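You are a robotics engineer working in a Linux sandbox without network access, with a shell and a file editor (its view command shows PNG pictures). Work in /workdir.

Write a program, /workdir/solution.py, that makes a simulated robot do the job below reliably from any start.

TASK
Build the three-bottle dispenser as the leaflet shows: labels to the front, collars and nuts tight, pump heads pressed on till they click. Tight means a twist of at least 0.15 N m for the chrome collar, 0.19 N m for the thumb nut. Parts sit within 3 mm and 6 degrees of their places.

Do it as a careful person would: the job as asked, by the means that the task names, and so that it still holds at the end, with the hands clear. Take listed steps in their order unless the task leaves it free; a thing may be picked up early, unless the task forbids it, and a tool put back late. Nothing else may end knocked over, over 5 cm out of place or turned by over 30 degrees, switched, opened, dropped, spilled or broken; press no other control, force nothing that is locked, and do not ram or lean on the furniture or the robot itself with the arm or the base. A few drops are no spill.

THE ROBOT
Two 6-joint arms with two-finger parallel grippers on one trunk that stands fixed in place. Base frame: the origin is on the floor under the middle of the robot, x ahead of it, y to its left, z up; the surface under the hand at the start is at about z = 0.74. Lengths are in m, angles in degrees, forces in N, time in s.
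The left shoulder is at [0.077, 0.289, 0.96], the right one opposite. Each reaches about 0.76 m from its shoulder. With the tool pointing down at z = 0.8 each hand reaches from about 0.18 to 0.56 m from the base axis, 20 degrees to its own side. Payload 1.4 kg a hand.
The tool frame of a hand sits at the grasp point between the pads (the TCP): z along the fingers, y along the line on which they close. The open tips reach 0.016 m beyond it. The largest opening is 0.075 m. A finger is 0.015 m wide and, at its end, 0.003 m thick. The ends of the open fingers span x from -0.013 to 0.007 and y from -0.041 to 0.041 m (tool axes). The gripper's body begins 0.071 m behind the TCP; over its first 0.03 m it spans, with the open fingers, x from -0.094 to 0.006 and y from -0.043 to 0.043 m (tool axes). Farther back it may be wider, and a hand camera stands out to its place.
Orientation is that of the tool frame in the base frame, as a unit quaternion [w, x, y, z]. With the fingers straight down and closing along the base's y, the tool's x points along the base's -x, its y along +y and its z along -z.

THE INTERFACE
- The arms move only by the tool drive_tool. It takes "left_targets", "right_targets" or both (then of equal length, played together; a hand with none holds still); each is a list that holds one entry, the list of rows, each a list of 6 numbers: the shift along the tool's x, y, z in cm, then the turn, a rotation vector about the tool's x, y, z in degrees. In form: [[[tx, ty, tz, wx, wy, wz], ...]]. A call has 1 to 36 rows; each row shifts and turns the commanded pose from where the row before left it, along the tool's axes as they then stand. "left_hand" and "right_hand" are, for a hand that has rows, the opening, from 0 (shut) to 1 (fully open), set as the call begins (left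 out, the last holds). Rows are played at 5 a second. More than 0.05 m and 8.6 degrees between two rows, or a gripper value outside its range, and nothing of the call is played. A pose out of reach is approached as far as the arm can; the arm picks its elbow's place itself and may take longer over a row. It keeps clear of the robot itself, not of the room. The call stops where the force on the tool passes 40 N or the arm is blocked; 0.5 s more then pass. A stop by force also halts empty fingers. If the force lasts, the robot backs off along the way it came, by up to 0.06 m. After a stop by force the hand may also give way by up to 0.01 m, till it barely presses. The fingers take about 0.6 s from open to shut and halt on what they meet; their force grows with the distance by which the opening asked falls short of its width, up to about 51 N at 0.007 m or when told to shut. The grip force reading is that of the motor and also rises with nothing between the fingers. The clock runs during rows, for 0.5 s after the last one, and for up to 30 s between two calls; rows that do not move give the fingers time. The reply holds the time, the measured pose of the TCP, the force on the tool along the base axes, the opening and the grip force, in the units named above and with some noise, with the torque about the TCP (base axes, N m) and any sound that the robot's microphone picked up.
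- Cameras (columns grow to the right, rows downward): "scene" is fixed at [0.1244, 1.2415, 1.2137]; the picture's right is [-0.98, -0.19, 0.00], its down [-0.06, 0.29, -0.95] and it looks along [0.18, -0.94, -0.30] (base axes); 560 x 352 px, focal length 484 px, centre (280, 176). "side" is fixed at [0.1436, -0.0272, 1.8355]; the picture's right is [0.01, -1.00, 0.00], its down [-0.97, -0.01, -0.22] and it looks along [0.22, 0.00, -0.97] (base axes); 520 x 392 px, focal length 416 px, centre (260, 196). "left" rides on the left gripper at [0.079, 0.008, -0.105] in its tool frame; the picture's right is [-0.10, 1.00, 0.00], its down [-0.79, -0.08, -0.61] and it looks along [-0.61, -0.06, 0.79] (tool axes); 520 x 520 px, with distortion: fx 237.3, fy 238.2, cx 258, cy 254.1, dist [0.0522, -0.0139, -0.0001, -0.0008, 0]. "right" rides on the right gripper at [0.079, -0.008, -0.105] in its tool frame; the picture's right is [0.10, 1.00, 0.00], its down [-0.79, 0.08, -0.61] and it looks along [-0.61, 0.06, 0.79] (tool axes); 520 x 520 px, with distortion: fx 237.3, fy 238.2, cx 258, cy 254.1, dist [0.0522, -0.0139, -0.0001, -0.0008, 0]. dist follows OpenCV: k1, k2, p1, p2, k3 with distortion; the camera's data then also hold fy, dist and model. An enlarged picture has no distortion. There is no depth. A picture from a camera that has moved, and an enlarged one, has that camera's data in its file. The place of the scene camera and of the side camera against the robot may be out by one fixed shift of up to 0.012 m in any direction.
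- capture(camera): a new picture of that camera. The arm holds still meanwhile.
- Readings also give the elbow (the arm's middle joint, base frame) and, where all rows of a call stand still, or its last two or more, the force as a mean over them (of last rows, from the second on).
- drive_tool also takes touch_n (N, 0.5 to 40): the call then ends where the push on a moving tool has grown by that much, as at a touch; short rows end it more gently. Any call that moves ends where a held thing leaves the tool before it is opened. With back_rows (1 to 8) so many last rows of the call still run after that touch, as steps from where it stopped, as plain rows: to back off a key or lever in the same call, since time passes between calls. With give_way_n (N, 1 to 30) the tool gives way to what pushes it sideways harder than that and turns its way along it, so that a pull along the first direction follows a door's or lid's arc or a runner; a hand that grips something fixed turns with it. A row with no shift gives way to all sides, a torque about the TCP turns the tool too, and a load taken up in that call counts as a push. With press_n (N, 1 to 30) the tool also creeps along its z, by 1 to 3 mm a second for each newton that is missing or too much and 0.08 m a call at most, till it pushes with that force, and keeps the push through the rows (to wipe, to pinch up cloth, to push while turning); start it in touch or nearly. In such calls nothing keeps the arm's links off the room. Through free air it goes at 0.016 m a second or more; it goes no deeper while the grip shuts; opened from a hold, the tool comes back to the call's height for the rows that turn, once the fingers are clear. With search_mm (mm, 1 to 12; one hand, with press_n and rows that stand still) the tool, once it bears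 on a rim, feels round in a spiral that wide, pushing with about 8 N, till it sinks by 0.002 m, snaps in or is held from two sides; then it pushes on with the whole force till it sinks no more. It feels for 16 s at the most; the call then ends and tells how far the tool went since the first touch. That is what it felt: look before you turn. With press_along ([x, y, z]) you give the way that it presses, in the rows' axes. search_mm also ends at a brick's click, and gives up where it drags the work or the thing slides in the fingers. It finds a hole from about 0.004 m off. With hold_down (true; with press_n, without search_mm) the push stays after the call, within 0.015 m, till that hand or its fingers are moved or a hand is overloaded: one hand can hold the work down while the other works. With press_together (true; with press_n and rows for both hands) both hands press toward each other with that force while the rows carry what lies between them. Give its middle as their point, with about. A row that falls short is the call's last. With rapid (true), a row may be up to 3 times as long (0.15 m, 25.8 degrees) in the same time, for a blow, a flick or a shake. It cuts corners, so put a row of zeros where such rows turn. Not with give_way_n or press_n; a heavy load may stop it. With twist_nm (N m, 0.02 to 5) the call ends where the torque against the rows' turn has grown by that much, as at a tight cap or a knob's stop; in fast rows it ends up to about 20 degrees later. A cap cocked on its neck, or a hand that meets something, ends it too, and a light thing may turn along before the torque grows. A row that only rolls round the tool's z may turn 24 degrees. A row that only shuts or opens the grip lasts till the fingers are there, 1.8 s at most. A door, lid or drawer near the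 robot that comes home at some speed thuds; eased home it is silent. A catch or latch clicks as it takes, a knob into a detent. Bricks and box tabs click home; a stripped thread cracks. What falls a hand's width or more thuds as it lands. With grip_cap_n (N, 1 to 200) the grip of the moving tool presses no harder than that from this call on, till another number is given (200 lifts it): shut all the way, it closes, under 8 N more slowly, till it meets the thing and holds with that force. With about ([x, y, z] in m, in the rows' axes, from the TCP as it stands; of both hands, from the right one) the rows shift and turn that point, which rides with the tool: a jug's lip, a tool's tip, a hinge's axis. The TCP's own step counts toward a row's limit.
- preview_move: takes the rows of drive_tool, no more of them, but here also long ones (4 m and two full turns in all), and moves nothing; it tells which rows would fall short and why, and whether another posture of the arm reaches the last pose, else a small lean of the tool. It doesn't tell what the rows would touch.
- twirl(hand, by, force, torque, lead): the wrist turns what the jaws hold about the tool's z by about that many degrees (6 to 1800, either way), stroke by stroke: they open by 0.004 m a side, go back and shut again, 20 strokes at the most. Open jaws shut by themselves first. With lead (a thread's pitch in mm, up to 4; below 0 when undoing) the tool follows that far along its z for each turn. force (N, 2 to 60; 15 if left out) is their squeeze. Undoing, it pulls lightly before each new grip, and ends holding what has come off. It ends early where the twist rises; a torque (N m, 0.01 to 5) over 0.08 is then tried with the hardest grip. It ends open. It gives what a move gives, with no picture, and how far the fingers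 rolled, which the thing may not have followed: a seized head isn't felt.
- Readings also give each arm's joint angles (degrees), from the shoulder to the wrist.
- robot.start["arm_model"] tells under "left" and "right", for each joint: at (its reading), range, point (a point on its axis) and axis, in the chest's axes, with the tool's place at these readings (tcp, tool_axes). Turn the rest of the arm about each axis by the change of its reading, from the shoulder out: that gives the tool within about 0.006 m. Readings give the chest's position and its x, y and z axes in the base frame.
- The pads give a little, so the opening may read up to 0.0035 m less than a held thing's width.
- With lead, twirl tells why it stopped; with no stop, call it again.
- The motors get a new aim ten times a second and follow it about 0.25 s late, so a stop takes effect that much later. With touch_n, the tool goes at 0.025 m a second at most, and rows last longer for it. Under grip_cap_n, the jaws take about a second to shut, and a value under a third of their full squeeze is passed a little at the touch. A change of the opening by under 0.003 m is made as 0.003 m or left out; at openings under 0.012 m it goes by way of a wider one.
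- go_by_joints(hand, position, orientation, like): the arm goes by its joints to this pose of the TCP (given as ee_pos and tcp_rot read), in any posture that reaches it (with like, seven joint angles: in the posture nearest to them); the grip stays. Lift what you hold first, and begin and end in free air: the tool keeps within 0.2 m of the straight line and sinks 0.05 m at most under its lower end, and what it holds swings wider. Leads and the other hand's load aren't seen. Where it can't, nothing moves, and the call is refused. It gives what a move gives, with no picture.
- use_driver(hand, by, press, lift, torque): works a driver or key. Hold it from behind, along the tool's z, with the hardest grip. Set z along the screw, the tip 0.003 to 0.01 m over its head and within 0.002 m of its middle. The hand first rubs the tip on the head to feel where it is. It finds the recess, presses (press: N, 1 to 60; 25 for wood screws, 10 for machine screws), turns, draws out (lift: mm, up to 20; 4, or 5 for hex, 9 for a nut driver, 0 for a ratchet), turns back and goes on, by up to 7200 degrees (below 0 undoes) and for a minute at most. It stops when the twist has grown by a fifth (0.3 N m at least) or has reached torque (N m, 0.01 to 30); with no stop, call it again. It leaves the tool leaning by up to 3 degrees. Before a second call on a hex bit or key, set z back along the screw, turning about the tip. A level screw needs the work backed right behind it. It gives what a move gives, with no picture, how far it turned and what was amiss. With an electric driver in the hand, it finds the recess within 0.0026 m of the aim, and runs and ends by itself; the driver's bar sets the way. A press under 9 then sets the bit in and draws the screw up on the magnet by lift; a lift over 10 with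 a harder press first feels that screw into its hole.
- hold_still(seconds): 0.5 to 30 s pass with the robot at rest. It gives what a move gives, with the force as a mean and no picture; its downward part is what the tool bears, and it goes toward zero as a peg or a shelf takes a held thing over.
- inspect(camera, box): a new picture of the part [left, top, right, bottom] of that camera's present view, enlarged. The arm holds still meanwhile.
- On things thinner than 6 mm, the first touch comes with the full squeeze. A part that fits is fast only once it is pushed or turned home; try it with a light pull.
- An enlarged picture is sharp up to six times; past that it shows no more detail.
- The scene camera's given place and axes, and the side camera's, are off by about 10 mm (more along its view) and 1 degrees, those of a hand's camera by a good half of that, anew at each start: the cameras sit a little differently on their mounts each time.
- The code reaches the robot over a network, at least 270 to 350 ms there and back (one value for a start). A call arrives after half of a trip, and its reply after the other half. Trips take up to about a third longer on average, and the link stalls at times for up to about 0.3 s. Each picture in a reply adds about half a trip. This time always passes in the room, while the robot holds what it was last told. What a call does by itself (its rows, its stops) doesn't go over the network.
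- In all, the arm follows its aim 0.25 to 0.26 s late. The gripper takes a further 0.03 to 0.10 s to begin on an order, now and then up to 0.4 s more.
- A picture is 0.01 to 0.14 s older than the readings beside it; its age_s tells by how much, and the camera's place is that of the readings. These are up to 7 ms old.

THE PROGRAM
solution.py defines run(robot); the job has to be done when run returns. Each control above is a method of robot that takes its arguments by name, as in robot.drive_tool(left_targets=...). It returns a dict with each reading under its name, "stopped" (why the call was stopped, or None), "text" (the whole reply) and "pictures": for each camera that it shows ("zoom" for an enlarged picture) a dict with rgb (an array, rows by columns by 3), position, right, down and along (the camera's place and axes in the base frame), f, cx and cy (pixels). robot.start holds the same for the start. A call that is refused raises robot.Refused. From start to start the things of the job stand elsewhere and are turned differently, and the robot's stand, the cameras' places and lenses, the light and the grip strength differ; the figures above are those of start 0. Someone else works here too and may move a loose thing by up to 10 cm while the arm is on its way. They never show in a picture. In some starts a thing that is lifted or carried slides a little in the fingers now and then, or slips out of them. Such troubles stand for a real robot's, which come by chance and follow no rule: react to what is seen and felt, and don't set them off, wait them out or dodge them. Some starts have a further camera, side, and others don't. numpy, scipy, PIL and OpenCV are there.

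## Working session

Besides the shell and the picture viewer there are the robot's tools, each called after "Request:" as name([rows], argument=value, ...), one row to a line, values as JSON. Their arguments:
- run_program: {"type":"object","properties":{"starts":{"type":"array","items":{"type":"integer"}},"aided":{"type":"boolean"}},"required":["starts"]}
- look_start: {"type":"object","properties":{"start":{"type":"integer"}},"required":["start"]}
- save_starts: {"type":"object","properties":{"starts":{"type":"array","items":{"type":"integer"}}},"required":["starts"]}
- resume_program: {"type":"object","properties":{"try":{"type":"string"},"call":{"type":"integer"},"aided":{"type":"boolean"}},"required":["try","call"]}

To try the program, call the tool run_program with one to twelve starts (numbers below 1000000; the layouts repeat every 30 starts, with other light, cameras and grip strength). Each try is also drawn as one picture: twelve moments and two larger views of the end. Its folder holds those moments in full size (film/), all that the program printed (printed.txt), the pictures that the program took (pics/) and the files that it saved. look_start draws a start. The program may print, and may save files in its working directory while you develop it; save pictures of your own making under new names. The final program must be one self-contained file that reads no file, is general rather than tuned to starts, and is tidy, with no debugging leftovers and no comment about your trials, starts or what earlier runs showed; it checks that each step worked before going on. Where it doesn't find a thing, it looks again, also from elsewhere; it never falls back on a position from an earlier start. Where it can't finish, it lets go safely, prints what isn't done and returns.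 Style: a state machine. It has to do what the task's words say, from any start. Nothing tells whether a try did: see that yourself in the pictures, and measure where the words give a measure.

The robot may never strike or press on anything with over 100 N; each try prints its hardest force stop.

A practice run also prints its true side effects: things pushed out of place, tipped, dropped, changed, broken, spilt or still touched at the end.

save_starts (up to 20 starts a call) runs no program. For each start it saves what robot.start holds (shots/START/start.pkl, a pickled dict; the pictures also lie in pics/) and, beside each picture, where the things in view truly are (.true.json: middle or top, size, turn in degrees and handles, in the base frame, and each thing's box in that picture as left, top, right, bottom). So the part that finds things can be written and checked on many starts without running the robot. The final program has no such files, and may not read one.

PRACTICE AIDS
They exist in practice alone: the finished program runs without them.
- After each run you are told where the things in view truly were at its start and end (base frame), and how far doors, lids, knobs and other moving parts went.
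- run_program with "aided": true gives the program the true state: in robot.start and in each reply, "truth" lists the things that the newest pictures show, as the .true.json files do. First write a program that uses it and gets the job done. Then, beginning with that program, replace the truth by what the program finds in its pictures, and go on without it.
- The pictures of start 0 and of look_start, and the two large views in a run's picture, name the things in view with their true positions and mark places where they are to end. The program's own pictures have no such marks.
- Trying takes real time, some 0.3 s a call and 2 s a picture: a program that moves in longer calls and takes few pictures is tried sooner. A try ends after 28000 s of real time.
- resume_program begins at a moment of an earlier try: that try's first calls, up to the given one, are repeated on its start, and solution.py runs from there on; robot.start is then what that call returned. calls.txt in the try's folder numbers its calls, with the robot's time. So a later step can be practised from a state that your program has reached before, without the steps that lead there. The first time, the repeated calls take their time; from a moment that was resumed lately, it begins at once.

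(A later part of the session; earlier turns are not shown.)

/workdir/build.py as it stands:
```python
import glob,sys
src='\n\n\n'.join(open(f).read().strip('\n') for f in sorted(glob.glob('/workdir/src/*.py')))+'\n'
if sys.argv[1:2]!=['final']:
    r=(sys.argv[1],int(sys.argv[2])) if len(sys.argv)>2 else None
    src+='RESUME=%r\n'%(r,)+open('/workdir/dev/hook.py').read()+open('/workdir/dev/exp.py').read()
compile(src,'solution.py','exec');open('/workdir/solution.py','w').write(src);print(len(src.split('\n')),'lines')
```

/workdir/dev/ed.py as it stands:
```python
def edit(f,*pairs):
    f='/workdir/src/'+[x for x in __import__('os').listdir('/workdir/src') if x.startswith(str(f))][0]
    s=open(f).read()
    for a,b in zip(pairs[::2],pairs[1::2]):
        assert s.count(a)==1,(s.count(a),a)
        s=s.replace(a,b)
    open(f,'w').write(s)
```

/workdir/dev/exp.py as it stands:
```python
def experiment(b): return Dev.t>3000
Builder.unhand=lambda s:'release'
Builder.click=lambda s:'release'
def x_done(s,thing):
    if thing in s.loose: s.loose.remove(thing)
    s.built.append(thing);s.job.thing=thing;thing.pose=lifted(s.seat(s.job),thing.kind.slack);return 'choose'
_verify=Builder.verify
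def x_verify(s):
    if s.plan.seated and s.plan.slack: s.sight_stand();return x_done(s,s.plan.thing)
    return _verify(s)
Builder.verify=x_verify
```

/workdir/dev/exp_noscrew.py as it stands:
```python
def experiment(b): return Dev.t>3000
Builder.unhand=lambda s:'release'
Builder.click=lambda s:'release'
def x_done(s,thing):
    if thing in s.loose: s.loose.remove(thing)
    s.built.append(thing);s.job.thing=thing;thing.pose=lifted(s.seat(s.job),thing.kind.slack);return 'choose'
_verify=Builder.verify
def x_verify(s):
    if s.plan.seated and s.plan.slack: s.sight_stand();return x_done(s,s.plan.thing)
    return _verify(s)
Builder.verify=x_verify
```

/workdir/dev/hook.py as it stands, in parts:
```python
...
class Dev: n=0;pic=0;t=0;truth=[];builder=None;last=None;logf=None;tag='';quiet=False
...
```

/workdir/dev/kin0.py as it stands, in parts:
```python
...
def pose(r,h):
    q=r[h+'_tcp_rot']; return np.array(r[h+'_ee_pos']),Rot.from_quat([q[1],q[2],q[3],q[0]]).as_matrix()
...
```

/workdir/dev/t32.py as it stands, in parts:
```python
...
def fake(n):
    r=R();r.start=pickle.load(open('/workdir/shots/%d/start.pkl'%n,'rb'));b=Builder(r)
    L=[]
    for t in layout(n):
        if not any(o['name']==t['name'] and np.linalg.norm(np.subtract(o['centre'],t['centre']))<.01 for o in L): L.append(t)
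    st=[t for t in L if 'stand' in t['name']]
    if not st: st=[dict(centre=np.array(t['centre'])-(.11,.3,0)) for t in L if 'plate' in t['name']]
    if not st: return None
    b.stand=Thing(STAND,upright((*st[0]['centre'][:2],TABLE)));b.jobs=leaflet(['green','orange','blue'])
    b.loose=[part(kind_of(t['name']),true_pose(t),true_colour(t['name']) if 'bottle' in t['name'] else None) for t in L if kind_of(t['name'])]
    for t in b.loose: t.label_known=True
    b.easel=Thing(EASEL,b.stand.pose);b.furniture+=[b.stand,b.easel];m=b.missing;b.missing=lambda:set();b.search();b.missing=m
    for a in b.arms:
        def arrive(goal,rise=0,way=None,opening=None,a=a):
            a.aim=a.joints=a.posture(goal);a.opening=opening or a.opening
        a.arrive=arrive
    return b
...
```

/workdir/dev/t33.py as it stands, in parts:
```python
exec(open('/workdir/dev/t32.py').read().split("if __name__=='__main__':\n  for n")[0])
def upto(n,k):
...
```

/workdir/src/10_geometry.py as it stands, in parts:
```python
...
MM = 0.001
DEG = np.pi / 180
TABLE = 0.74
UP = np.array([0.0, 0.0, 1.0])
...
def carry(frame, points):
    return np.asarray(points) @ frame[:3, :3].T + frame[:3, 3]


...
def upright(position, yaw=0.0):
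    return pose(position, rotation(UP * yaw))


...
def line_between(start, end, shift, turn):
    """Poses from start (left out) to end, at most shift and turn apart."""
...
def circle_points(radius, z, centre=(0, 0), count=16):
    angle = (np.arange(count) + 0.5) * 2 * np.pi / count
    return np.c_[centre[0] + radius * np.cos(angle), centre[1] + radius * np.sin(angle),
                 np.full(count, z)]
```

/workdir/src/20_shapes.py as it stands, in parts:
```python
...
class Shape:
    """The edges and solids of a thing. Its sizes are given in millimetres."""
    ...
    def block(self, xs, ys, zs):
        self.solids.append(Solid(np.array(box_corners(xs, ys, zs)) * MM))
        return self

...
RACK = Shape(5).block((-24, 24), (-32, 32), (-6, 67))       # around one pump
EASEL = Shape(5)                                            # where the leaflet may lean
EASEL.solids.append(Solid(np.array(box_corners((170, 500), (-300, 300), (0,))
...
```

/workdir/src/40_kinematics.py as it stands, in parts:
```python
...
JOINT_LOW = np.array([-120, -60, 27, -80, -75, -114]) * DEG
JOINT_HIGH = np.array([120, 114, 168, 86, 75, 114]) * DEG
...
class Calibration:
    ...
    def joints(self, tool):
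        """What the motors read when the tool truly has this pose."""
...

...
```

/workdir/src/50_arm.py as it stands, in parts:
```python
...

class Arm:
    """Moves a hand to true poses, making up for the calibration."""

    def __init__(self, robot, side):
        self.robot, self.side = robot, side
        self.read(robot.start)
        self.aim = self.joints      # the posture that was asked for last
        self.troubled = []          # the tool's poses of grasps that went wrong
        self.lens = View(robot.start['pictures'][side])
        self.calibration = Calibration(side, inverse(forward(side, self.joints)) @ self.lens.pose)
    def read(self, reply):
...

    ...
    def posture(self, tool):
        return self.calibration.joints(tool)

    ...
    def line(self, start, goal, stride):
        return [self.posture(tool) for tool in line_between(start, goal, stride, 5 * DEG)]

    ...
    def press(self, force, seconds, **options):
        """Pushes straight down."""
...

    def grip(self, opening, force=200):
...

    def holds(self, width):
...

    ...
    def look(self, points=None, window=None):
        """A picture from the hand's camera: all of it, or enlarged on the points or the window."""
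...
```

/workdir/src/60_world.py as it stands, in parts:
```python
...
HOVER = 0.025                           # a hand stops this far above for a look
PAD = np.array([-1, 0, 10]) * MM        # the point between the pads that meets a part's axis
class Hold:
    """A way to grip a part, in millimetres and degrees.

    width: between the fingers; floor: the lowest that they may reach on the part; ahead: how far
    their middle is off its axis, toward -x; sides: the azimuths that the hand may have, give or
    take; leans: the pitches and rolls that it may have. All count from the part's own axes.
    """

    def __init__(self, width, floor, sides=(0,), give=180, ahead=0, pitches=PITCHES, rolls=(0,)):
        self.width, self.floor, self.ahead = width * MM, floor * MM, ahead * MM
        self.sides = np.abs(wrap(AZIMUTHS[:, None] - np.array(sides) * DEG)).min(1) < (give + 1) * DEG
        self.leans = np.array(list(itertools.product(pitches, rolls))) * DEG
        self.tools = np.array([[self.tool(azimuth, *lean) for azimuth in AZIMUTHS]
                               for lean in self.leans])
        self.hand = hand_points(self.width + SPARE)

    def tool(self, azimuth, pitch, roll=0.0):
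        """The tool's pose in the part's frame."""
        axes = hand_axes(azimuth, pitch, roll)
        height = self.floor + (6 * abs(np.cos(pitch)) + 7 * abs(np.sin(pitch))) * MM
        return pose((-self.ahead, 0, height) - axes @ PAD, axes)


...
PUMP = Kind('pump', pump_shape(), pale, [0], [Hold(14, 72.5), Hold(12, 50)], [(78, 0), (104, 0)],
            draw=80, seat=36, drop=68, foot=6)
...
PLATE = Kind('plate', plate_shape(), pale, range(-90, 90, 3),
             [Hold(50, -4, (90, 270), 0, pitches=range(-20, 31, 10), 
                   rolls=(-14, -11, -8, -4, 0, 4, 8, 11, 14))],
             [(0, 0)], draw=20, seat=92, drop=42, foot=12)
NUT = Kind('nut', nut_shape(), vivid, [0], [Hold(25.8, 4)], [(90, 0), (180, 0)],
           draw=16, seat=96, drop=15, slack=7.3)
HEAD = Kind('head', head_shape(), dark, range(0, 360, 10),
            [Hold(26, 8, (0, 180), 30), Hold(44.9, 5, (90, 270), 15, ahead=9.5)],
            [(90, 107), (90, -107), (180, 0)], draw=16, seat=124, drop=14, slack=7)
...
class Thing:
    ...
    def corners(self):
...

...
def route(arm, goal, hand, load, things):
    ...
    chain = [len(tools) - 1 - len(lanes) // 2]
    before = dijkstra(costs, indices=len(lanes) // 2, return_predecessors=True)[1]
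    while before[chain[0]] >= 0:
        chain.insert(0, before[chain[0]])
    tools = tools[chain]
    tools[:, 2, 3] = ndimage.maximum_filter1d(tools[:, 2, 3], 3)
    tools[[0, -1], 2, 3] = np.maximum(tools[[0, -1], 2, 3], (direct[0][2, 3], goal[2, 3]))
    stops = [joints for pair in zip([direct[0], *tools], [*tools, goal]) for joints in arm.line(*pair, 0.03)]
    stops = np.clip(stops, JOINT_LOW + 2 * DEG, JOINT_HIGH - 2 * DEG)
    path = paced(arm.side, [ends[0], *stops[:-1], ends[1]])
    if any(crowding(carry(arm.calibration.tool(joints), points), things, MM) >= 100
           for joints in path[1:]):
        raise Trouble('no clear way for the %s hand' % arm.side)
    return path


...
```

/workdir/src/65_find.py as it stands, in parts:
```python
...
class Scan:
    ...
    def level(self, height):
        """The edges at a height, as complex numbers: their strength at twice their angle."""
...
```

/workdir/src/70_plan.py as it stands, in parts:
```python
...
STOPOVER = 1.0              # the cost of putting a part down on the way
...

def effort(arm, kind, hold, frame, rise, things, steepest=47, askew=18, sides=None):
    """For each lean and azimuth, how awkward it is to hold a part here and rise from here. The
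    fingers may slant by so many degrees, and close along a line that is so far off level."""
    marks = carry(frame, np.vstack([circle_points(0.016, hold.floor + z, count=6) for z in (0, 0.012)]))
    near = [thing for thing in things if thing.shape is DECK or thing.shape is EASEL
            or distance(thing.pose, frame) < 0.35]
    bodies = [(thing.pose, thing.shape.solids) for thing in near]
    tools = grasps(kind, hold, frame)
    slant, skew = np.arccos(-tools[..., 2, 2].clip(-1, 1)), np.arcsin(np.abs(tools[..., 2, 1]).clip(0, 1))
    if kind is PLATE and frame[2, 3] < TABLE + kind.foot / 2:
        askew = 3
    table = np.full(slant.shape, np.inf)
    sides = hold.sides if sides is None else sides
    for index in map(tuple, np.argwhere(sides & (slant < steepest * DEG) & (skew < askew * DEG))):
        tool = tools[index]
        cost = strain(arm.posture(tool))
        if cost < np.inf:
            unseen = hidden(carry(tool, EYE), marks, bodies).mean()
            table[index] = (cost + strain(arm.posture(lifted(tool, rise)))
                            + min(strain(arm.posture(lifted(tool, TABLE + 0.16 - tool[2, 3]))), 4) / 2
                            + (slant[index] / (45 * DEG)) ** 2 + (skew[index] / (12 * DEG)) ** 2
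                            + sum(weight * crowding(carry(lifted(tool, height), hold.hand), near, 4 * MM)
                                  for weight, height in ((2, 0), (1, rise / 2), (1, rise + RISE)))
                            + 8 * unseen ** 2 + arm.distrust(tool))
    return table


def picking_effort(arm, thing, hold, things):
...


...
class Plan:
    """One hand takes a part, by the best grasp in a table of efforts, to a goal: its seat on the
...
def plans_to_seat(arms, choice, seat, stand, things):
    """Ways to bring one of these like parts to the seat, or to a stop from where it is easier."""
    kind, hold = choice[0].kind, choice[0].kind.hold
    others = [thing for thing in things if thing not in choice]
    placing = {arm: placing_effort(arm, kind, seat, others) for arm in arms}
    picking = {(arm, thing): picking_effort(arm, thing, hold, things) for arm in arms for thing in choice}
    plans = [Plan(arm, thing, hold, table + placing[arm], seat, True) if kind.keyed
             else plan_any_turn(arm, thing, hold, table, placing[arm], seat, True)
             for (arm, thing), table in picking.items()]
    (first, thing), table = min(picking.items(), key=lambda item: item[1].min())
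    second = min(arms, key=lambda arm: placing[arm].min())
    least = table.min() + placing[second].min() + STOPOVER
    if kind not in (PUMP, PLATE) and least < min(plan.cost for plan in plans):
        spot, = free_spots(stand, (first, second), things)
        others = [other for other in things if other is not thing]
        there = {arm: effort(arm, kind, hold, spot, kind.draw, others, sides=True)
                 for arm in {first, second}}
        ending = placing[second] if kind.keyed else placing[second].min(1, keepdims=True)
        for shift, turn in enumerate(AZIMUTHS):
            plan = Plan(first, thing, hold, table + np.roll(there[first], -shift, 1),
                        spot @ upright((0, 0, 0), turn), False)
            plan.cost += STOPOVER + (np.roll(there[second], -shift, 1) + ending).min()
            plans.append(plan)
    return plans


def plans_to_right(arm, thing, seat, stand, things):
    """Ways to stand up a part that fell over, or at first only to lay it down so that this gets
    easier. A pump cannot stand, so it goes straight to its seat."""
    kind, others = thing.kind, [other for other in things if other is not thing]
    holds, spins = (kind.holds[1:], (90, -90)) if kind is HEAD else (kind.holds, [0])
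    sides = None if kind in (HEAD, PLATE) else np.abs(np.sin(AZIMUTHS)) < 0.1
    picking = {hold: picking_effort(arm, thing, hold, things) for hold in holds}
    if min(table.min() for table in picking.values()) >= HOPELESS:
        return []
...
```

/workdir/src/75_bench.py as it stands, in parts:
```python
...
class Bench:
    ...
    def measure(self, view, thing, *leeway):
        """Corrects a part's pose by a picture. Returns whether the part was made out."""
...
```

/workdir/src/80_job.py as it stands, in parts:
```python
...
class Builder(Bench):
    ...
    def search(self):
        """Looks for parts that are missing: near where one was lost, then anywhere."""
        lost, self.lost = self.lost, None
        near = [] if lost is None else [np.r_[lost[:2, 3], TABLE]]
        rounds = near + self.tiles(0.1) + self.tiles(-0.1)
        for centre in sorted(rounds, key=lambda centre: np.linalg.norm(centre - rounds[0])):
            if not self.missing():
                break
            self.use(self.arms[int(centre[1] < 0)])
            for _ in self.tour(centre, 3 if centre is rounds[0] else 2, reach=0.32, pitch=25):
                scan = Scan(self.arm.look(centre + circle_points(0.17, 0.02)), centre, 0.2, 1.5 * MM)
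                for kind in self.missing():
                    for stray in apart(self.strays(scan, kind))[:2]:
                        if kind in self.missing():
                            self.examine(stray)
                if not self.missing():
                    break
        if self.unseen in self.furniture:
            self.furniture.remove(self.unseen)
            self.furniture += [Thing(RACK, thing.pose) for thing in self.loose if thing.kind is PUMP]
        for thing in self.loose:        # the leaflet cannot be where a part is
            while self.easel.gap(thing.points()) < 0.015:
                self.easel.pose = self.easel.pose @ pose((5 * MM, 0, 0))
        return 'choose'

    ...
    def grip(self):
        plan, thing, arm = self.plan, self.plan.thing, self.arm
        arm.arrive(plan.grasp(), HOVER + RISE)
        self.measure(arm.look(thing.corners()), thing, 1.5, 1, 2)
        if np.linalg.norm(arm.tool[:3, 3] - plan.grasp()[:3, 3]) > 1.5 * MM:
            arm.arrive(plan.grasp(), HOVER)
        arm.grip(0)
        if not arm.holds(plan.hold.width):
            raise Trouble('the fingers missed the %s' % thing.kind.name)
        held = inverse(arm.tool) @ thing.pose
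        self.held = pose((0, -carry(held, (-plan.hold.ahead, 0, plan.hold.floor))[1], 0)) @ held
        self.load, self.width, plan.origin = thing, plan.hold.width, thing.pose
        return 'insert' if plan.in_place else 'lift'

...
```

View /workdir/pics/m.png

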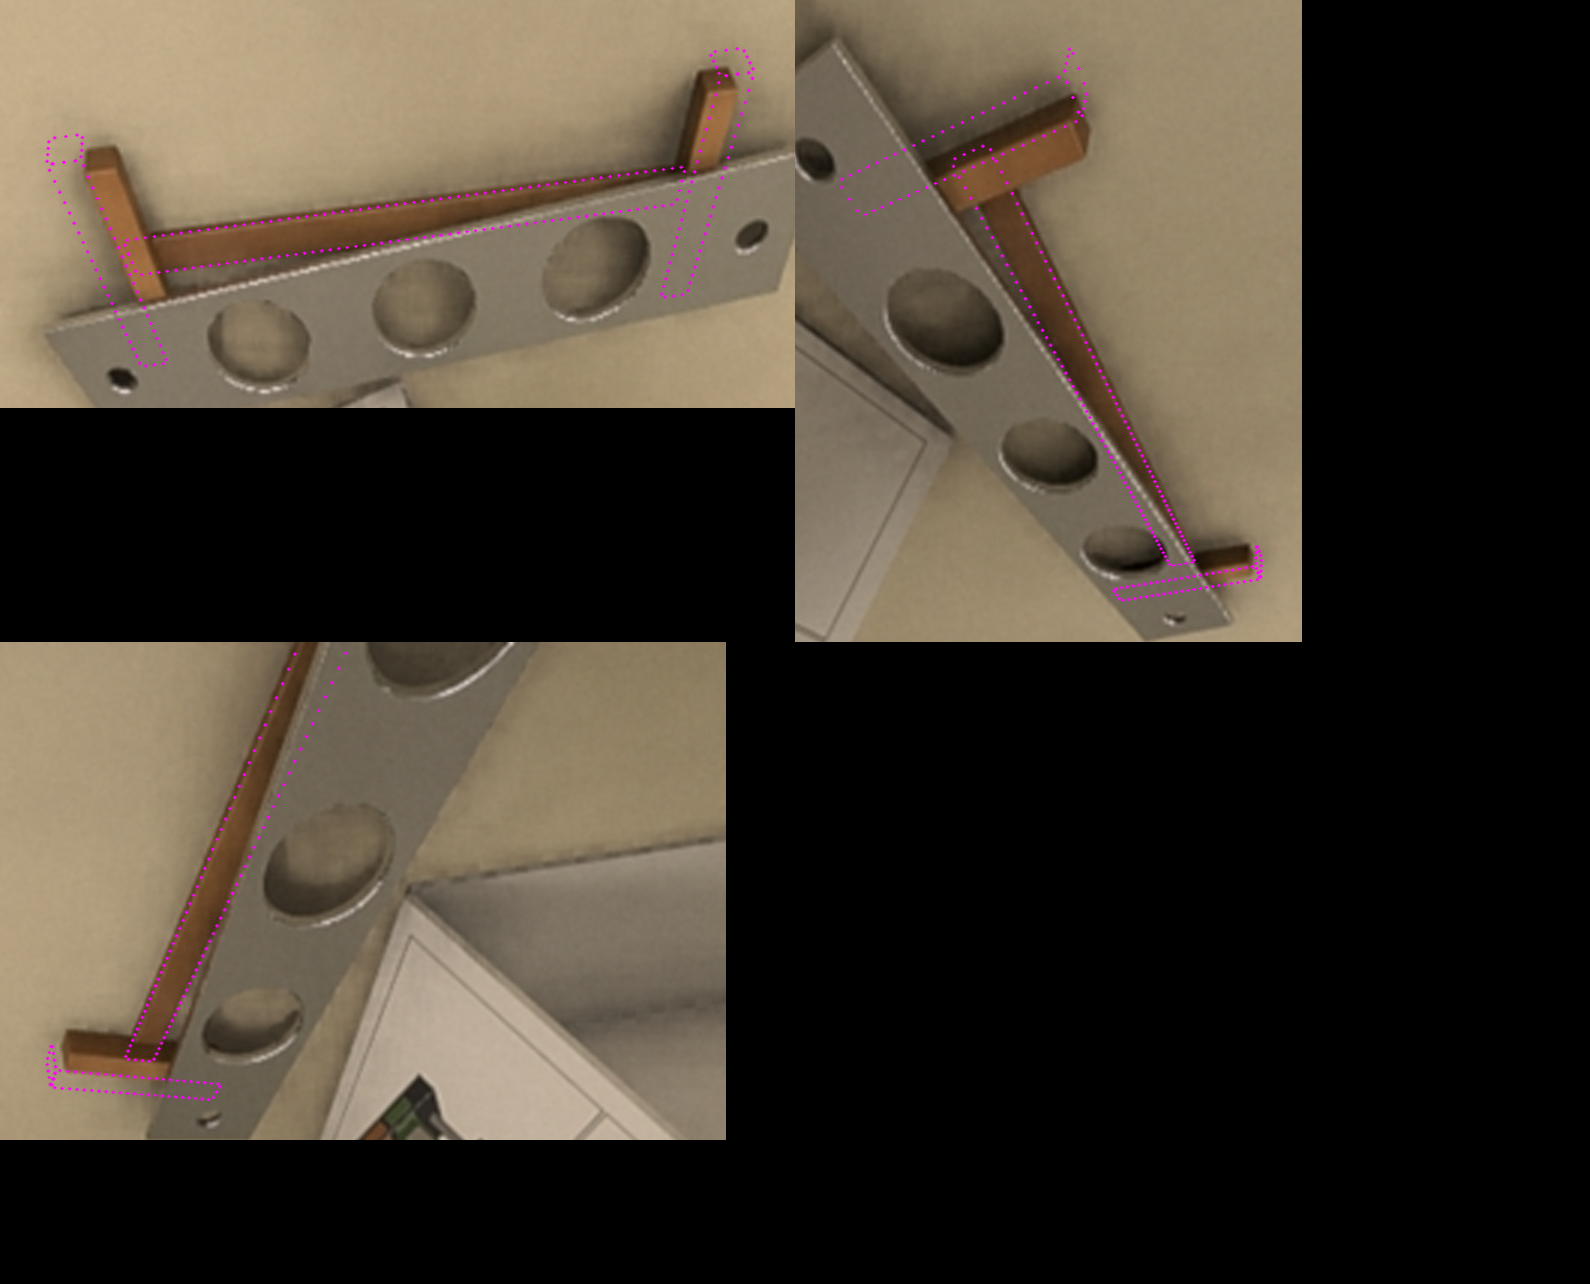

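```bash
cd /workdir
python3 - <<'E'
exec(open('/workdir/dev/ed.py').read())
edit(20,"""EASEL = Shape(5)   ""","""CRADLE = Shape(5).block((-31, 31), (85, 95), (-12, -1)).block((-31, 31), (-95, -85), (-12, -1))
EASEL = Shape(5)   """)
edit(50,"""class Arm:
""","""def within_limits(joints):
    \"\"\"The nearest posture that the arm can take. Stretched out, it keeps pointing the same way.\"\"\"
    low, high = JOINT_LOW + 2 * DEG, JOINT_HIGH - 2 * DEG
    return np.clip(joints + max(low[2] - joints[2], 0) * np.array([0, -0.5, 1, -0.5, 0, 0]), low, high)


class Arm:
""","""        return [self.posture(tool) for tool in line_between(start, goal, stride, 5 * DEG)]""",
"""        return [within_limits(self.posture(tool)) for tool in line_between(start, goal, stride, 5 * DEG)]""")
edit(60,"""    stops = np.clip(stops, JOINT_LOW + 2 * DEG, JOINT_HIGH - 2 * DEG)
""","",
"""    width: between the fingers; floor: the lowest that they may reach on the part; ahead: how far
    their middle is off its axis, toward -x; sides: the azimuths that the hand may have, give or
    take; leans: the pitches and rolls that it may have. All count from the part's own axes.""",
"""    width: between the fingers; floor: the lowest that they may reach on the part; off: how far
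    their middle is from its axis; sides: the azimuths that the hand may have, give or take;
    leans: the pitches and rolls that it may have. All count from the part's own axes.""",
"give=180, ahead=0, pitches","give=180, off=(0, 0), pitches",
"self.width, self.floor, self.ahead = width * MM, floor * MM, ahead * MM","self.width, self.spot = width * MM, np.r_[off, floor] * MM",
"""        height = self.floor + (6 * abs(np.cos(pitch)) + 7 * abs(np.sin(pitch))) * MM
        return pose((-self.ahead, 0, height) - axes @ PAD, axes)""",
"""        height = (6 * abs(np.cos(pitch)) + 7 * abs(np.sin(pitch))) * MM
        return pose(self.spot + UP * height - axes @ PAD, axes)""",
"""             [Hold(50, -4, (90, 270), 0, pitches=range(-20, 31, 10), 
                   rolls=(-14, -11, -8, -4, 0, 4, 8, 11, 14))],""",
"""             [Hold(50, -4, (90, 270), 0, (0, 0), range(-20, 31, 10), (-11, -9, -7, -4, 0, 4, 7, 9, 11))]
             + [Hold(26, -5, (0, 180), 0, (0, y), range(-20, 31, 10)) for y in (-31, 31)],""",
"15, ahead=9.5)","15, (-9.5, 0))")
edit(80,"carry(held, (-plan.hold.ahead, 0, plan.hold.floor))","carry(held, plan.hold.spot)",
"""            self.furniture += [Thing(RACK, thing.pose) for thing in self.loose if thing.kind is PUMP]
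""","""            self.furniture += [Thing(RACK if thing.kind is PUMP else CRADLE, thing.pose)
                               for thing in self.loose if thing.kind.foot]
""",
"""        self.measure(arm.look(thing.corners()), thing, 1.5, 1, 2)
""","""        self.measure(arm.look(thing.corners()), thing, 1.5, 1, 2, thing.kind is PLATE)
""",
"""        arm.grip(0)
        if not arm.holds(plan.hold.width):""","""        if thing.kind is PLATE and carry(arm.tool, plan.hold.hand)[:, 2].min() < TABLE + 2.5 * MM:
            arm.press(1, 1)
        arm.grip(0)
        if not arm.holds(plan.hold.width):""")
edit(70,"""    marks = carry(frame, np.vstack([circle_points(0.016, hold.floor + z, count=6) for z in (0, 0.012)]))""",
"""    marks = carry(frame, hold.spot + np.vstack([circle_points(0.016, z, count=6) for z in (0, 0.012)]))""",
"""    if kind is PLATE and frame[2, 3] < TABLE + kind.foot / 2:
        askew = 3
""","""    askew = 18 if kind is not PLATE else 12 if frame[2, 3] > TABLE + kind.foot / 2 else 3
""",
"""steepest=47, askew=18, sides=None):
    \"\"\"For each lean and azimuth, how awkward it is to hold a part here and rise from here. The
    fingers may slant by so many degrees, and close along a line that is so far off level.\"\"\"""",
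"""steepest=47, sides=None):
    \"\"\"For each lean and azimuth, how awkward it is to hold a part here and rise from here, with
    fingers that slant by so many degrees at the most.\"\"\"""",
"(skew[index] / (12 * DEG)) ** 2","3 * (skew[index] / (askew * DEG)) ** 2",
"""    (first, thing), table = min(picking.items(), key=lambda item: item[1].min())
    second = min(arms, key=lambda arm: placing[arm].min())
    least = table.min() + placing[second].min() + STOPOVER
    if kind not in (PUMP, PLATE) and least < min(plan.cost for plan in plans):""",
"""    (first, thing), table = min(picking.items(), key=lambda item: item[1].min())
    second = min(arms, key=lambda arm: placing[arm].min())
    least = table.min() + placing[second].min() + STOPOVER
    if kind is PLATE:
        plans += plans_to_cradle(arms, thing, placing, others)
    elif kind is not PUMP and least < min(plan.cost for plan in plans):""",
"""def plans_to_right(""","""def plans_to_cradle(arms, plate, placing, things):
    \"\"\"Ways to take the plate between two of its holes and lay it on the near side of its cradle.\"\"\"
    plans = []
    for cradle in [thing for thing in things if thing.shape is CRADLE]:
        for turn in (0, np.pi):
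            spot = pose((-0.02, 0, 0)) @ cradle.pose @ upright((0, 0, 0), turn)
            onward = min((effort(arm, PLATE, PLATE.hold, spot, HOVER, things) + placing[arm]).min()
                         for arm in arms)
            for arm, hold in itertools.product(arms, PLATE.holds[1:]):
                table = picking_effort(arm, plate, hold, things) + effort(arm, PLATE, hold, spot, HOVER, things)
                plans.append(Plan(arm, plate, hold, table + STOPOVER + onward, spot, False))
    return plans


def plans_to_right(""")
s=open('dev/t32.py').read()
s=s.replace("b.furniture+=[b.stand,b.easel];","b.furniture+=[b.stand,b.easel];")
open('dev/t32.py','w').write(s)
E
export OMP_NUM_THREADS=1; (python3 dev/t32.py 1 15 & python3 dev/t32.py 2 16; wait)
```

```text
2 bL23/-30:1 bL23/-45:1 bL30/-30:1 pR42/15:4 pR36/0:4 pR36/0:4 cR16/-60:6>0 cL23/-135:3 cR36/-45:5 cR30/15:4 pL10/-90:15 nL42/-30:4 nR23/-90:3 hL23/-30:1 hR36/30:2 hR30/30:1
1 bL16/-15:1 bL23/0:1 bL30/-30:1 pR42/15:4 pR36/0:4 pR36/0:4 cR8/45:6>0 cL23/-60:3 cR36/-15:5 cR36/105:4 pL10/-90:15 nL23/165:3 nR23/45:3 hL30/30:2 hR36/30:2 hR30/30:1
15 bL23/-30:1 bL16/60:2>0 bR23/45:1 bR23/75:1 pR36/0:3 pR36/0:3 pR36/0:4 cR30/-90:4 cR30/0:4 cR23/60:3 pL30/-90:16 nL42/-60:5 nR16/-15:3 hR30/30:1 hR23/30:2 hR23/-15:1
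16 bL8/-105:1 bL16/-45:0 bL23/-45:1 pR23/0:3 pR23/0:2 pR23/45:3 cR23/0:3 cR23/-30:3 cR-20/135:8>0 cR8/90:3 pL10/-90:6 nL23/0:3 nR8/90:3 hR23/30:1 hR16/15:1 hL30/-30:1
```

```bash
cd /workdir && cp dev/exp_noscrew.py dev/exp.py && cat >> dev/exp.py <<'E'
def experiment(b):
    if not any(t.shape is CRADLE for t in b.furniture):
        b.furniture+=[Thing(CRADLE,t.pose) for t in b.loose if t.kind is PLATE];b.state='choose'
    return b.job.kind is NUT or Dev.n>460
E
python3 build.py 025_start2 352
```

```text
2170 lines
```

Request:
resume_program(try="025_start2", call=352, aided=true)

```text
start 2: the program ran to its end; ended at 959 s after 77 calls; force stops 0; side effects: none; picture: runs/026_start2/film.png
truly, at the start (base frame, m): square shampoo bottle middle [0.543, 0.327, 0.789], turned -37.0 degrees; white pump middle [0.65, -0.202, 0.795], turned -90.0 degrees; square body wash bottle middle [0.533, 0.407, 0.789], turned 22.0 degrees; white pump middle [0.65, -0.25, 0.795], turned -90.0 degrees; square hand soap bottle middle [0.556, 0.236, 0.789], turned -55.0 degrees; white pump middle [0.65, -0.298, 0.795], turned -90.0 degrees; locking plate middle [0.63, 0.35, 0.754], turned -90.0 degrees; chrome collar middle [0.534, -0.186, 0.747], turned -35.0 degrees; pump head middle [0.376, -0.049, 0.75], turned -92.0 degrees; chrome collar middle [0.454, -0.281, 0.747], turned -60.0 degrees; pump head middle [0.43, -0.157, 0.75], turned -127.0 degrees; chrome collar middle [0.575, -0.281, 0.747], turned -106.0 degrees; pump head middle [0.477, -0.345, 0.75], turned -71.0 degrees; thumb nut middle [0.38, -0.245, 0.747], turned -122.0 degrees; thumb nut middle [0.384, -0.302, 0.747], turned 48.0 degrees
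truly, at the end (base frame, m): square shampoo bottle middle [0.521, 0.112, 0.795], turned -90.0 degrees; white pump middle [0.522, 0.05, 0.825], turned -60.0 degrees; square body wash bottle middle [0.521, 0.05, 0.795], turned -90.0 degrees; white pump middle [0.52, -0.011, 0.825], turned -57.0 degrees; square hand soap bottle middle [0.52, -0.011, 0.795], turned -90.0 degrees; white pump middle [0.52, 0.111, 0.825], turned -55.0 degrees; locking plate middle [0.521, 0.051, 0.834], turned -90.0 degrees; chrome collar middle [0.52, -0.011, 0.848], turned -3.0 degrees; pump head middle [0.376, -0.049, 0.75], turned -92.0 degrees; chrome collar middle [0.521, 0.112, 0.848], turned 13.0 degrees; pump head middle [0.43, -0.157, 0.75], turned -127.0 degrees; chrome collar middle [0.521, 0.05, 0.848], turned -61.0 degrees; pump head middle [0.477, -0.345, 0.75], turned -71.0 degrees; thumb nut middle [0.38, -0.245, 0.747], turned -122.0 degrees; thumb nut middle [0.384, -0.302, 0.747], turned 48.0 degrees; dispenser stand middle [0.52, 0.05, 0.795], turned -90.0 degrees
calls 429 time 957.7 real 322
```

```bash
cd /workdir && cut -c1-170 runs/026_start2/dev.log | head -120
```

```text
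== approach @352 780s real0 plate 0 left pitch/roll [10. 11.] az-90 seat cost12.8
== approach @352 780s real1 plate 0 left pitch/roll [30.  0.] az0 STOPOVER cost15.9
 #353 786s l n25 [134.7 183.9 130.3] open=0.533 F [0.2 0.  0.6] T [0.0, 0.05, 0.06] w40.0 f0   
  v354 plate q0.86 n197 sh0.85 d [ 0.6 -1.1 -1.1  0.   0.   0. ] at [109.7 302.6   9.9] tilt0.0 yaw0.7 vs truth [-14.1  25.2  -2.1] yaw 1 (tilt 0)
== grip @354 786s real5 plate 0
 #355 790s l n11 [12.6  1.6 21.2]  F [-0.3 -0.   0.7] T [0.01, 0.03, 0.05] w40.0 f0   
  v356 plate q0.88 n184 sh0.79 d [-0.1 -0.3 -0.4  0.1 -0.4  0. ] at [109.6 302.3   9.5] tilt0.4 yaw0.7 vs truth [-14.3  24.9  -2.5] yaw 1 (tilt 0)
 #357 794s l n11 [ 2.7 -0.7  1.6]  F [ 0.1 -0.2  1.1] T [0.01, -0.01, 0.03] w40.0 f0   
 #358 796s l n5 [0. 0. 0.] grip=200 open=0 F [-0.5  0.2  3.1] T [0.01, 0.11, 0.06] w27.0 f53   
== lift @358 796s real13 plate 0
 #359 798s l n5 [ -9.6  -0.4 -17.4]  F [ 0.8 -0.2 -1.9] T [-0.05, -0.05, 0.0] w26.6 f53   
  v360 plate q0.87 n176 sh0.76 d [-0.8 -0.1 -0.8  0.  -2.6 -0.2] at [107.9 301.9  20.9] tilt2.7 yaw0.5 vs truth [-13.9  24.4   0.9] yaw 1 (tilt 2)
== bring @360 798s real16 plate 0
 #361 801s l n9 [ 13.    2.1 -16.8]  F [-0.3 -0.2 -0.4] T [-0.02, 0.04, 0.02] w26.6 f53   
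== align @361 801s real20 plate 0
  v362 plate q0.83 n167 sh0.75 d [ 1.4 -0.  -0.2 -0.1  0.8 -0.1] at [ 88.9 303.7  35.1] tilt1.0 yaw0.6 vs truth [-13.   24.   -1.9] yaw 1 (tilt 1)
== insert @362 801s real21 plate 0
 #363 806s l n18 [0. 0. 0.] press=4 F [-1.2 -0.3  2.9] T [0.06, 0.04, 0.04] w26.6 f53   
  v364 plate q0.80 n160 sh0.75 d [ 0.2 -0.1 -0.2  0.3 -0.6 -0. ] at [ 89.8 303.5  10. ] tilt0.3 yaw0.4 vs truth [-12.1  23.8  -2. ] yaw 0 (tilt 0)
== release @364 806s real29 plate 0
 #365 808s l n2 [0. 0. 0.] grip=200 open=0.48 F [-1.9 -0.4  0.7] T [0.02, -0.01, 0.03] w36.7 f0   
 #366 810s l n7 [-17.1  -0.3 -36.8]  F [ 0.1  0.1 -1.2] T [0.01, -0.05, -0.01] w36.7 f0   
== verify @366 810s real31 plate 0
  v367 plate q0.88 n214 sh0.91 d [-0.2 -0.3  0.4  0.  -0.5 -0.2] at [ 89.  303.7  11.4] tilt0.5 yaw0.5 vs truth [-12.9  23.9  -0.6] yaw 0 (tilt 0)
== choose @367 810s real32 plate 0
== preview @367 810s real33 plate 0
 #368 817s l n25 [-119.1 -189.1  -85.2] open=0.853 F [-0.2 -0.3  0.5] T [0.01, 0.0, 0.0] w63.7 f0   
  v369 STAND q0.91 n146 sh0.51 d [-0.3 -0.3 -0.3 -0.   0.  -0. ] at [-0.3 -0.3 -0.3] tilt0.0 yaw0.8 
== approach @369 817s real37 plate 0 left pitch/roll [20. 11.] az-90 seat cost13.1
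 #370 824s l n23 [318.3  94.3  35.9] open=0.853 F [ 0.4 -0.3  0.5] T [0.03, 0.01, 0.03] w63.7 f0   
  v371 plate q0.92 n205 sh0.83 d [-1.8 -1.9  2.7  0.   0.  -0. ] at [ 87.1 301.8  14.1] tilt0.5 yaw0.4 vs truth [-14.7  22.    2.1] yaw 0 (tilt 0)
== grip @371 824s real40 plate 0
 #372 828s l n12 [ 6.5 -3.5 14.6]  F [ 0.2 -0.2  0.6] T [0.04, 0.05, 0.01] w63.7 f0   
  v373 plate q0.82 n182 sh0.83 d [ 0.5  0.9 -3.5 -0.2  0.3  0.1] at [ 87.7 302.7  10.6] tilt0.3 yaw0.5 vs truth [-14.2  22.9  -1.4] yaw 1 (tilt 0)
 #374 831s l n11 [ 3.7 -2.   6.3]  F [-0.2 -0.4  0.6] T [0.01, 0.0, 0.0] w63.7 f0   
 #375 833s l n5 [0. 0. 0.] press=1 F [0.1 0.  1.6] T [0.02, 0.05, 0.0] w63.7 f0   
 #376 835s l n5 [0. 0. 0.] grip=200 open=0 F [-0.7 -0.   4.6] T [0.04, 0.01, -0.09] w49.0 f53   
== lift @376 835s real48 plate 0
 #377 837s l n5 [ -7.4   2.5 -16.9]  F [ 0.6  0.1 -1.8] T [0.0, -0.04, 0.02] w49.0 f53   
  v378 plate q0.87 n183 sh0.79 d [-1.3  0.   0.6  0.1  0.1  1.9] at [ 89.8 301.3  25.2] tilt0.2 yaw2.2 vs truth [-14.1  20.6   2.2] yaw 0 (tilt 0)
== bring @378 837s real51 plate 0
 #379 845s l n32 [-310.8  -87.   -14.1]  F [-0.1 -0.3 -0.6] T [-0.03, 0.03, 0.0] w48.2 f49   
== align @379 845s real61 plate 0
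  v380 plate q0.76 n160 sh0.79 d [-0.5 -0.2 -0.3 -0.   0.9  1. ] at [ -5.9   2.2 139.5] tilt0.9 yaw1.8 vs truth [-9.6 21.2  1.5] yaw 1 (tilt 4)
 #381 849s l n4 [-1.7  5.5  2.6]  F [-2.8  1.1 -1.1] T [0.03, 0.0, 0.0] w48.2 f48   
  v382 plate q0.81 n171 sh0.79 d [ 0.1 -0.   0.  -0.1  0.6 -0. ] at [ -0.8   0.5 137.2] tilt1.0 yaw1.0 vs truth [-9.5 20.5  1.2] yaw 1 (tilt 4)
 #383 852s l n4 [-0.1  0.5  1.4]  F [ 1.4 -0.7 -0.6] T [0.02, 0.06, 0.04] w48.2 f48   
  v384 plate q0.83 n174 sh0.79 d [ 0.   0.2  0.   0.   0.4 -0. ] at [  0.8  -0.9 134.7] tilt0.7 yaw0.5 vs truth [-9.9 20.1  0.7] yaw 1 (tilt 3)
 #385 854s l n4 [ 1.2 -1.   0.7]  F [ 3.2 -1.4 -0.8] T [-0.01, 0.03, 0.01] w48.2 f48   
  v386 plate q0.86 n181 sh0.79 d [ 0.1 -0.3  0.1 -0.   0.7  0. ] at [ -1.   -0.7 130.7] tilt1.0 yaw0.5 vs truth [-10.7  19.3   1.7] yaw 1 (tilt 3)
 #387 856s l n4 [1.1 0.7 1. ]  F [ 3.1 -1.4 -0.8] T [-0.01, 0.05, 0.04] w48.2 f49   
== insert @387 856s real77 plate 0
 #388 862s l n23 [0. 0. 0.] press=4 F [-0.5  0.1  1.4] T [0.01, 0.02, -0.07] w48.2 f49   
  v389 plate q0.94 n145 sh0.58 d [ 0.   0.2  0.2 -0.1  1.  -0. ] at [ 0.5 -0.9 97.6] tilt0.5 yaw0.6 vs truth [-10.1  19.1  -0.4] yaw 1 (tilt 1)
 #390 866s l n12 [0. 0. 0.] press=4 F [-2.4  1.   3.9] T [0.02, 0.07, -0.1] w48.2 f49   
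  v391 plate q0.93 n145 sh0.58 d [ 0.   0.1  0.  -0.   0.5  0. ] at [ 0.5 -1.  97.3] tilt0.9 yaw0.6 vs truth [-10.1  19.1  -0.7] yaw 1 (tilt 1)
 #392 884s l n5 [0. 0. 0.] press=8 search=3 F [-2.5  0.9  7.6] T [-0.02, 0.12, 0.04] w48.2 f48  {'the left tool went since the first touch': [0.0002, 0.0, -0.0003]} 
 #393 887s l n11 [0. 0. 0.] press=4 F [-2.8 -1.   5. ] T [0.0, 0.12, -0.05] w48.2 f48   
  v394 plate q0.92 n136 sh0.55 d [ 0.   0.1  0.  -0.1  0.3  0. ] at [ 2.2  2.  96.7] tilt2.3 yaw0.8 vs truth [-8.5 23.   2.7] yaw 1 (tilt 2)
 #395 889s l n5 [0. 0. 0.] press=1 F [-3.4 -0.6  1.8] T [0.02, 0.02, -0.05] w48.2 f48   
 #396 891s l n6 [ -4.2   2.1 -11. ]  F [-1.  -1.8 -2.5] T [-0.03, 0.02, 0.04] w48.2 f48   
== align @396 891s real172 plate 0
  v397 plate q0.94 n146 sh0.58 d [ 0.  -0.1  0.   0.   0.1  0. ] at [  2.3   1.9 104.5] tilt2.4 yaw0.8 vs truth [-8.4 22.   4.5] yaw 1 (tilt 3)
 #398 894s l n4 [-1.6 -2.6  1.5]  F [ 2.8 -2.1 -0.9] T [-0.02, 0.06, 0.0] w48.2 f49   
  v399 plate q0.93 n148 sh0.60 d [-0.  -0.1 -0.  -0.   0.1  0. ] at [  0.7   1.6 104.7] tilt0.6 yaw0.8 vs truth [-9.  21.6  1.7] yaw 1 (tilt 1)
 #400 896s l n4 [-1.1 -1.   1.4]  F [ 2.9 -2.  -0.9] T [0.03, 0.02, -0.01] w48.2 f48   
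  v401 plate q0.94 n149 sh0.59 d [ 0.   0.1  0.  -0.   0.2  0. ] at [  0.2   0.5 103.2] tilt0.4 yaw0.7 vs truth [-9.5 20.5  1.2] yaw 1 (tilt 1)
== insert @401 896s real184 plate 0
 #402 900s l n14 [0. 0. 0.] press=4 F [-0.3 -0.2  3.6] T [0.02, 0.18, -0.02] w48.2 f48   
  v403 plate q0.96 n150 sh0.58 d [-0.   0.1 -0.1  0.  -0.2 -0. ] at [ 0.4  1.4 98.2] tilt0.8 yaw0.8 vs truth [-9.3 21.4  0.2] yaw 1 (tilt 1)
 #404 904s l n12 [0. 0. 0.] press=4 F [-1.   0.1  3.8] T [-0.02, 0.14, -0.02] w48.2 f48   
  v405 plate q0.96 n149 sh0.58 d [-0.  0.  0. -0. -0. -0.] at [ 0.3  1.  98.3] tilt0.8 yaw0.7 vs truth [-9.4 21.   0.3] yaw 1 (tilt 1)
 #406 922s l n5 [0. 0. 0.] press=8 search=3 F [-2.6  0.5  7.6] T [0.03, 0.23, -0.02] w48.2 f48  {'the left tool went since the first touch': [0.0003, 0.0001, -0.0003]} 
 #407 925s l n11 [0. 0. 0.] press=4 F [-4.9  0.2  4.3] T [-0.02, 0.06, 0.02] w48.2 f48   
  v408 plate q0.93 n141 sh0.57 d [ 0.   0.  -0.   0.1  0.1  0. ] at [ 1.7  2.7 97.4] tilt0.5 yaw0.9 vs truth [-8.  22.8 -1.6] yaw 1 (tilt 0)
 #409 928s l n5 [0. 0. 0.] press=1 F [-4.2  0.3  1.6] T [0.0, 0.03, -0.06] w48.2 f48   
 #410 930s l n6 [ -3.9   2.5 -11. ]  F [-0.9 -1.3 -3. ] T [0.03, -0.01, -0.03] w48.2 f48   
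== align @410 930s real277 plate 0
  v411 plate q0.95 n147 sh0.58 d [ 0.  -0.1 -0.1 -0.   0.1  0. ] at [  2.4   2.2 105.5] tilt0.4 yaw0.9 vs truth [-8.3 22.3  0.5] yaw 1 (tilt 0)
 #412 932s l n4 [-1.9 -2.6  1.1]  F [ 0.9 -1.  -1.2] T [-0.05, 0.0, -0.12] w48.2 f48   
  v413 plate q0.94 n148 sh0.59 d [ 0. -0.  0.  0. -0. -0.] at [  1.7   0.7 105.1] tilt0.5 yaw0.7 vs truth [-9.  20.7  1.1] yaw 1 (tilt 0)
 #414 934s l n4 [-0.4 -1.8  0.7]  F [ 0.7 -0.8 -1.4] T [-0.02, -0.01, -0.05] w48.2 f48   
  v415 plate q0.93 n149 sh0.60 d [-0.  -0.   0.1  0.   0.  -0. ] at [  1.7   1.4 107. ] tilt0.5 yaw0.8 vs truth [-9.  21.4  1. ] yaw 1 (tilt 1)
 #416 937s l n4 [-1.1 -1.8  0.9]  F [ 0.4 -0.1 -1.1] T [-0.01, -0.04, -0.02] w48.2 f48   
  v417 plate q0.95 n157 sh0.62 d [ 0. -0. -0. -0. -0.  0.] at [  0.5  -0.6 107. ] tilt0.6 yaw0.6 vs truth [-10.2  19.4   1. ] yaw 1 (tilt 1)
== insert @417 937s real293 plate 0
 #418 941s l n15 [0. 0. 0.] press=4 F [-0.8  0.3  2.7] T [-0.01, -0.02, -0.09] w48.2 f48   
  v419 plate q0.91 n103 sh0.42 d [ 0.   0.4  0.1 -0.7  0.4 -0. ] at [-0.4  0.7 89.6] tilt0.2 yaw0.7 vs truth [-10.1  20.7  -2.4] yaw 1 (tilt 0)
== release @419 941s real303 plate 0
 #420 943s l n2 [0. 0. 0.] grip=200 open=0.8 F [-2.   0.8  1.6] T [-0.03, 0.02, 0.0] w60.1 f0   
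 #421 945s l n6 [-10.4   8.2 -34.3]  F [ 0.2 -0.  -0.9] T [-0.01, -0.01, 0.01] w60.1 f0   
== verify @421 945s real308 plate 0
  v422 STAND q0.00 n0 sh0.00 d [0. 0. 0. 0. 0. 0.] at [1.3 0.6 0.4] tilt0.2 yaw0.8 
  v423 plate q0.93 n155 sh0.63 d [ 1.7  1.9  0.3 -0.3  0.1 -0. ] at [ 1.7  1.9 92.3] tilt0.4 yaw0.8 vs truth [-9.  21.9  0.3] yaw 1 (tilt 0)
 #424 951s l n19 [-24.3  -7.2 -98.7] open=1 F [ 2.5 -1.8  0.6] T [0.03, 0.02, 0.02] w74.9 f0   
  v425 STAND q0.66 n120 sh0.41 d [ 1.1  0.8  0.6  0.  -0.1  0.1] at [1.1 0.8 0.6] tilt0.1 yaw0.9 
  v426 plate q0.77 n127 sh0.62 d [-2.2  1.8  1.9  0.4 -1.4  0.3] at [-2.2  1.8 93.9] tilt1.4 yaw1.1 vs truth [-12.9  21.8   1.9] yaw 1 (tilt 0)
 #427 958s l n20 [ 14.1 -78.    4.1] open=1 F [ 0.4 -0.8  0.5] T [0.06, 0.01, 0.01] w74.9 f0   
  v428 STAND q0.77 n183 sh0.51 d [ 0.6  1.8  0.3  0.1 -0.   0.2] at [0.6 1.8 0.3] tilt0.1 yaw0.9 
  v429 plate q0.93 n165 sh0.67 d [ 0.4  0.5 -0.3  0.1 -0.2  0.2] at [ 0.4  0.5 91.7] tilt0.2 yaw1.0 vs truth [-10.3  20.5  -0.3] yaw 1 (tilt 0)
== choose @429 958s real318 plate 0
== approach @429 958s real322 nut 116 left pitch/roll [42.  0.] az-60 seat cost4.8
!! calls 429 time 957.7 real 322
```

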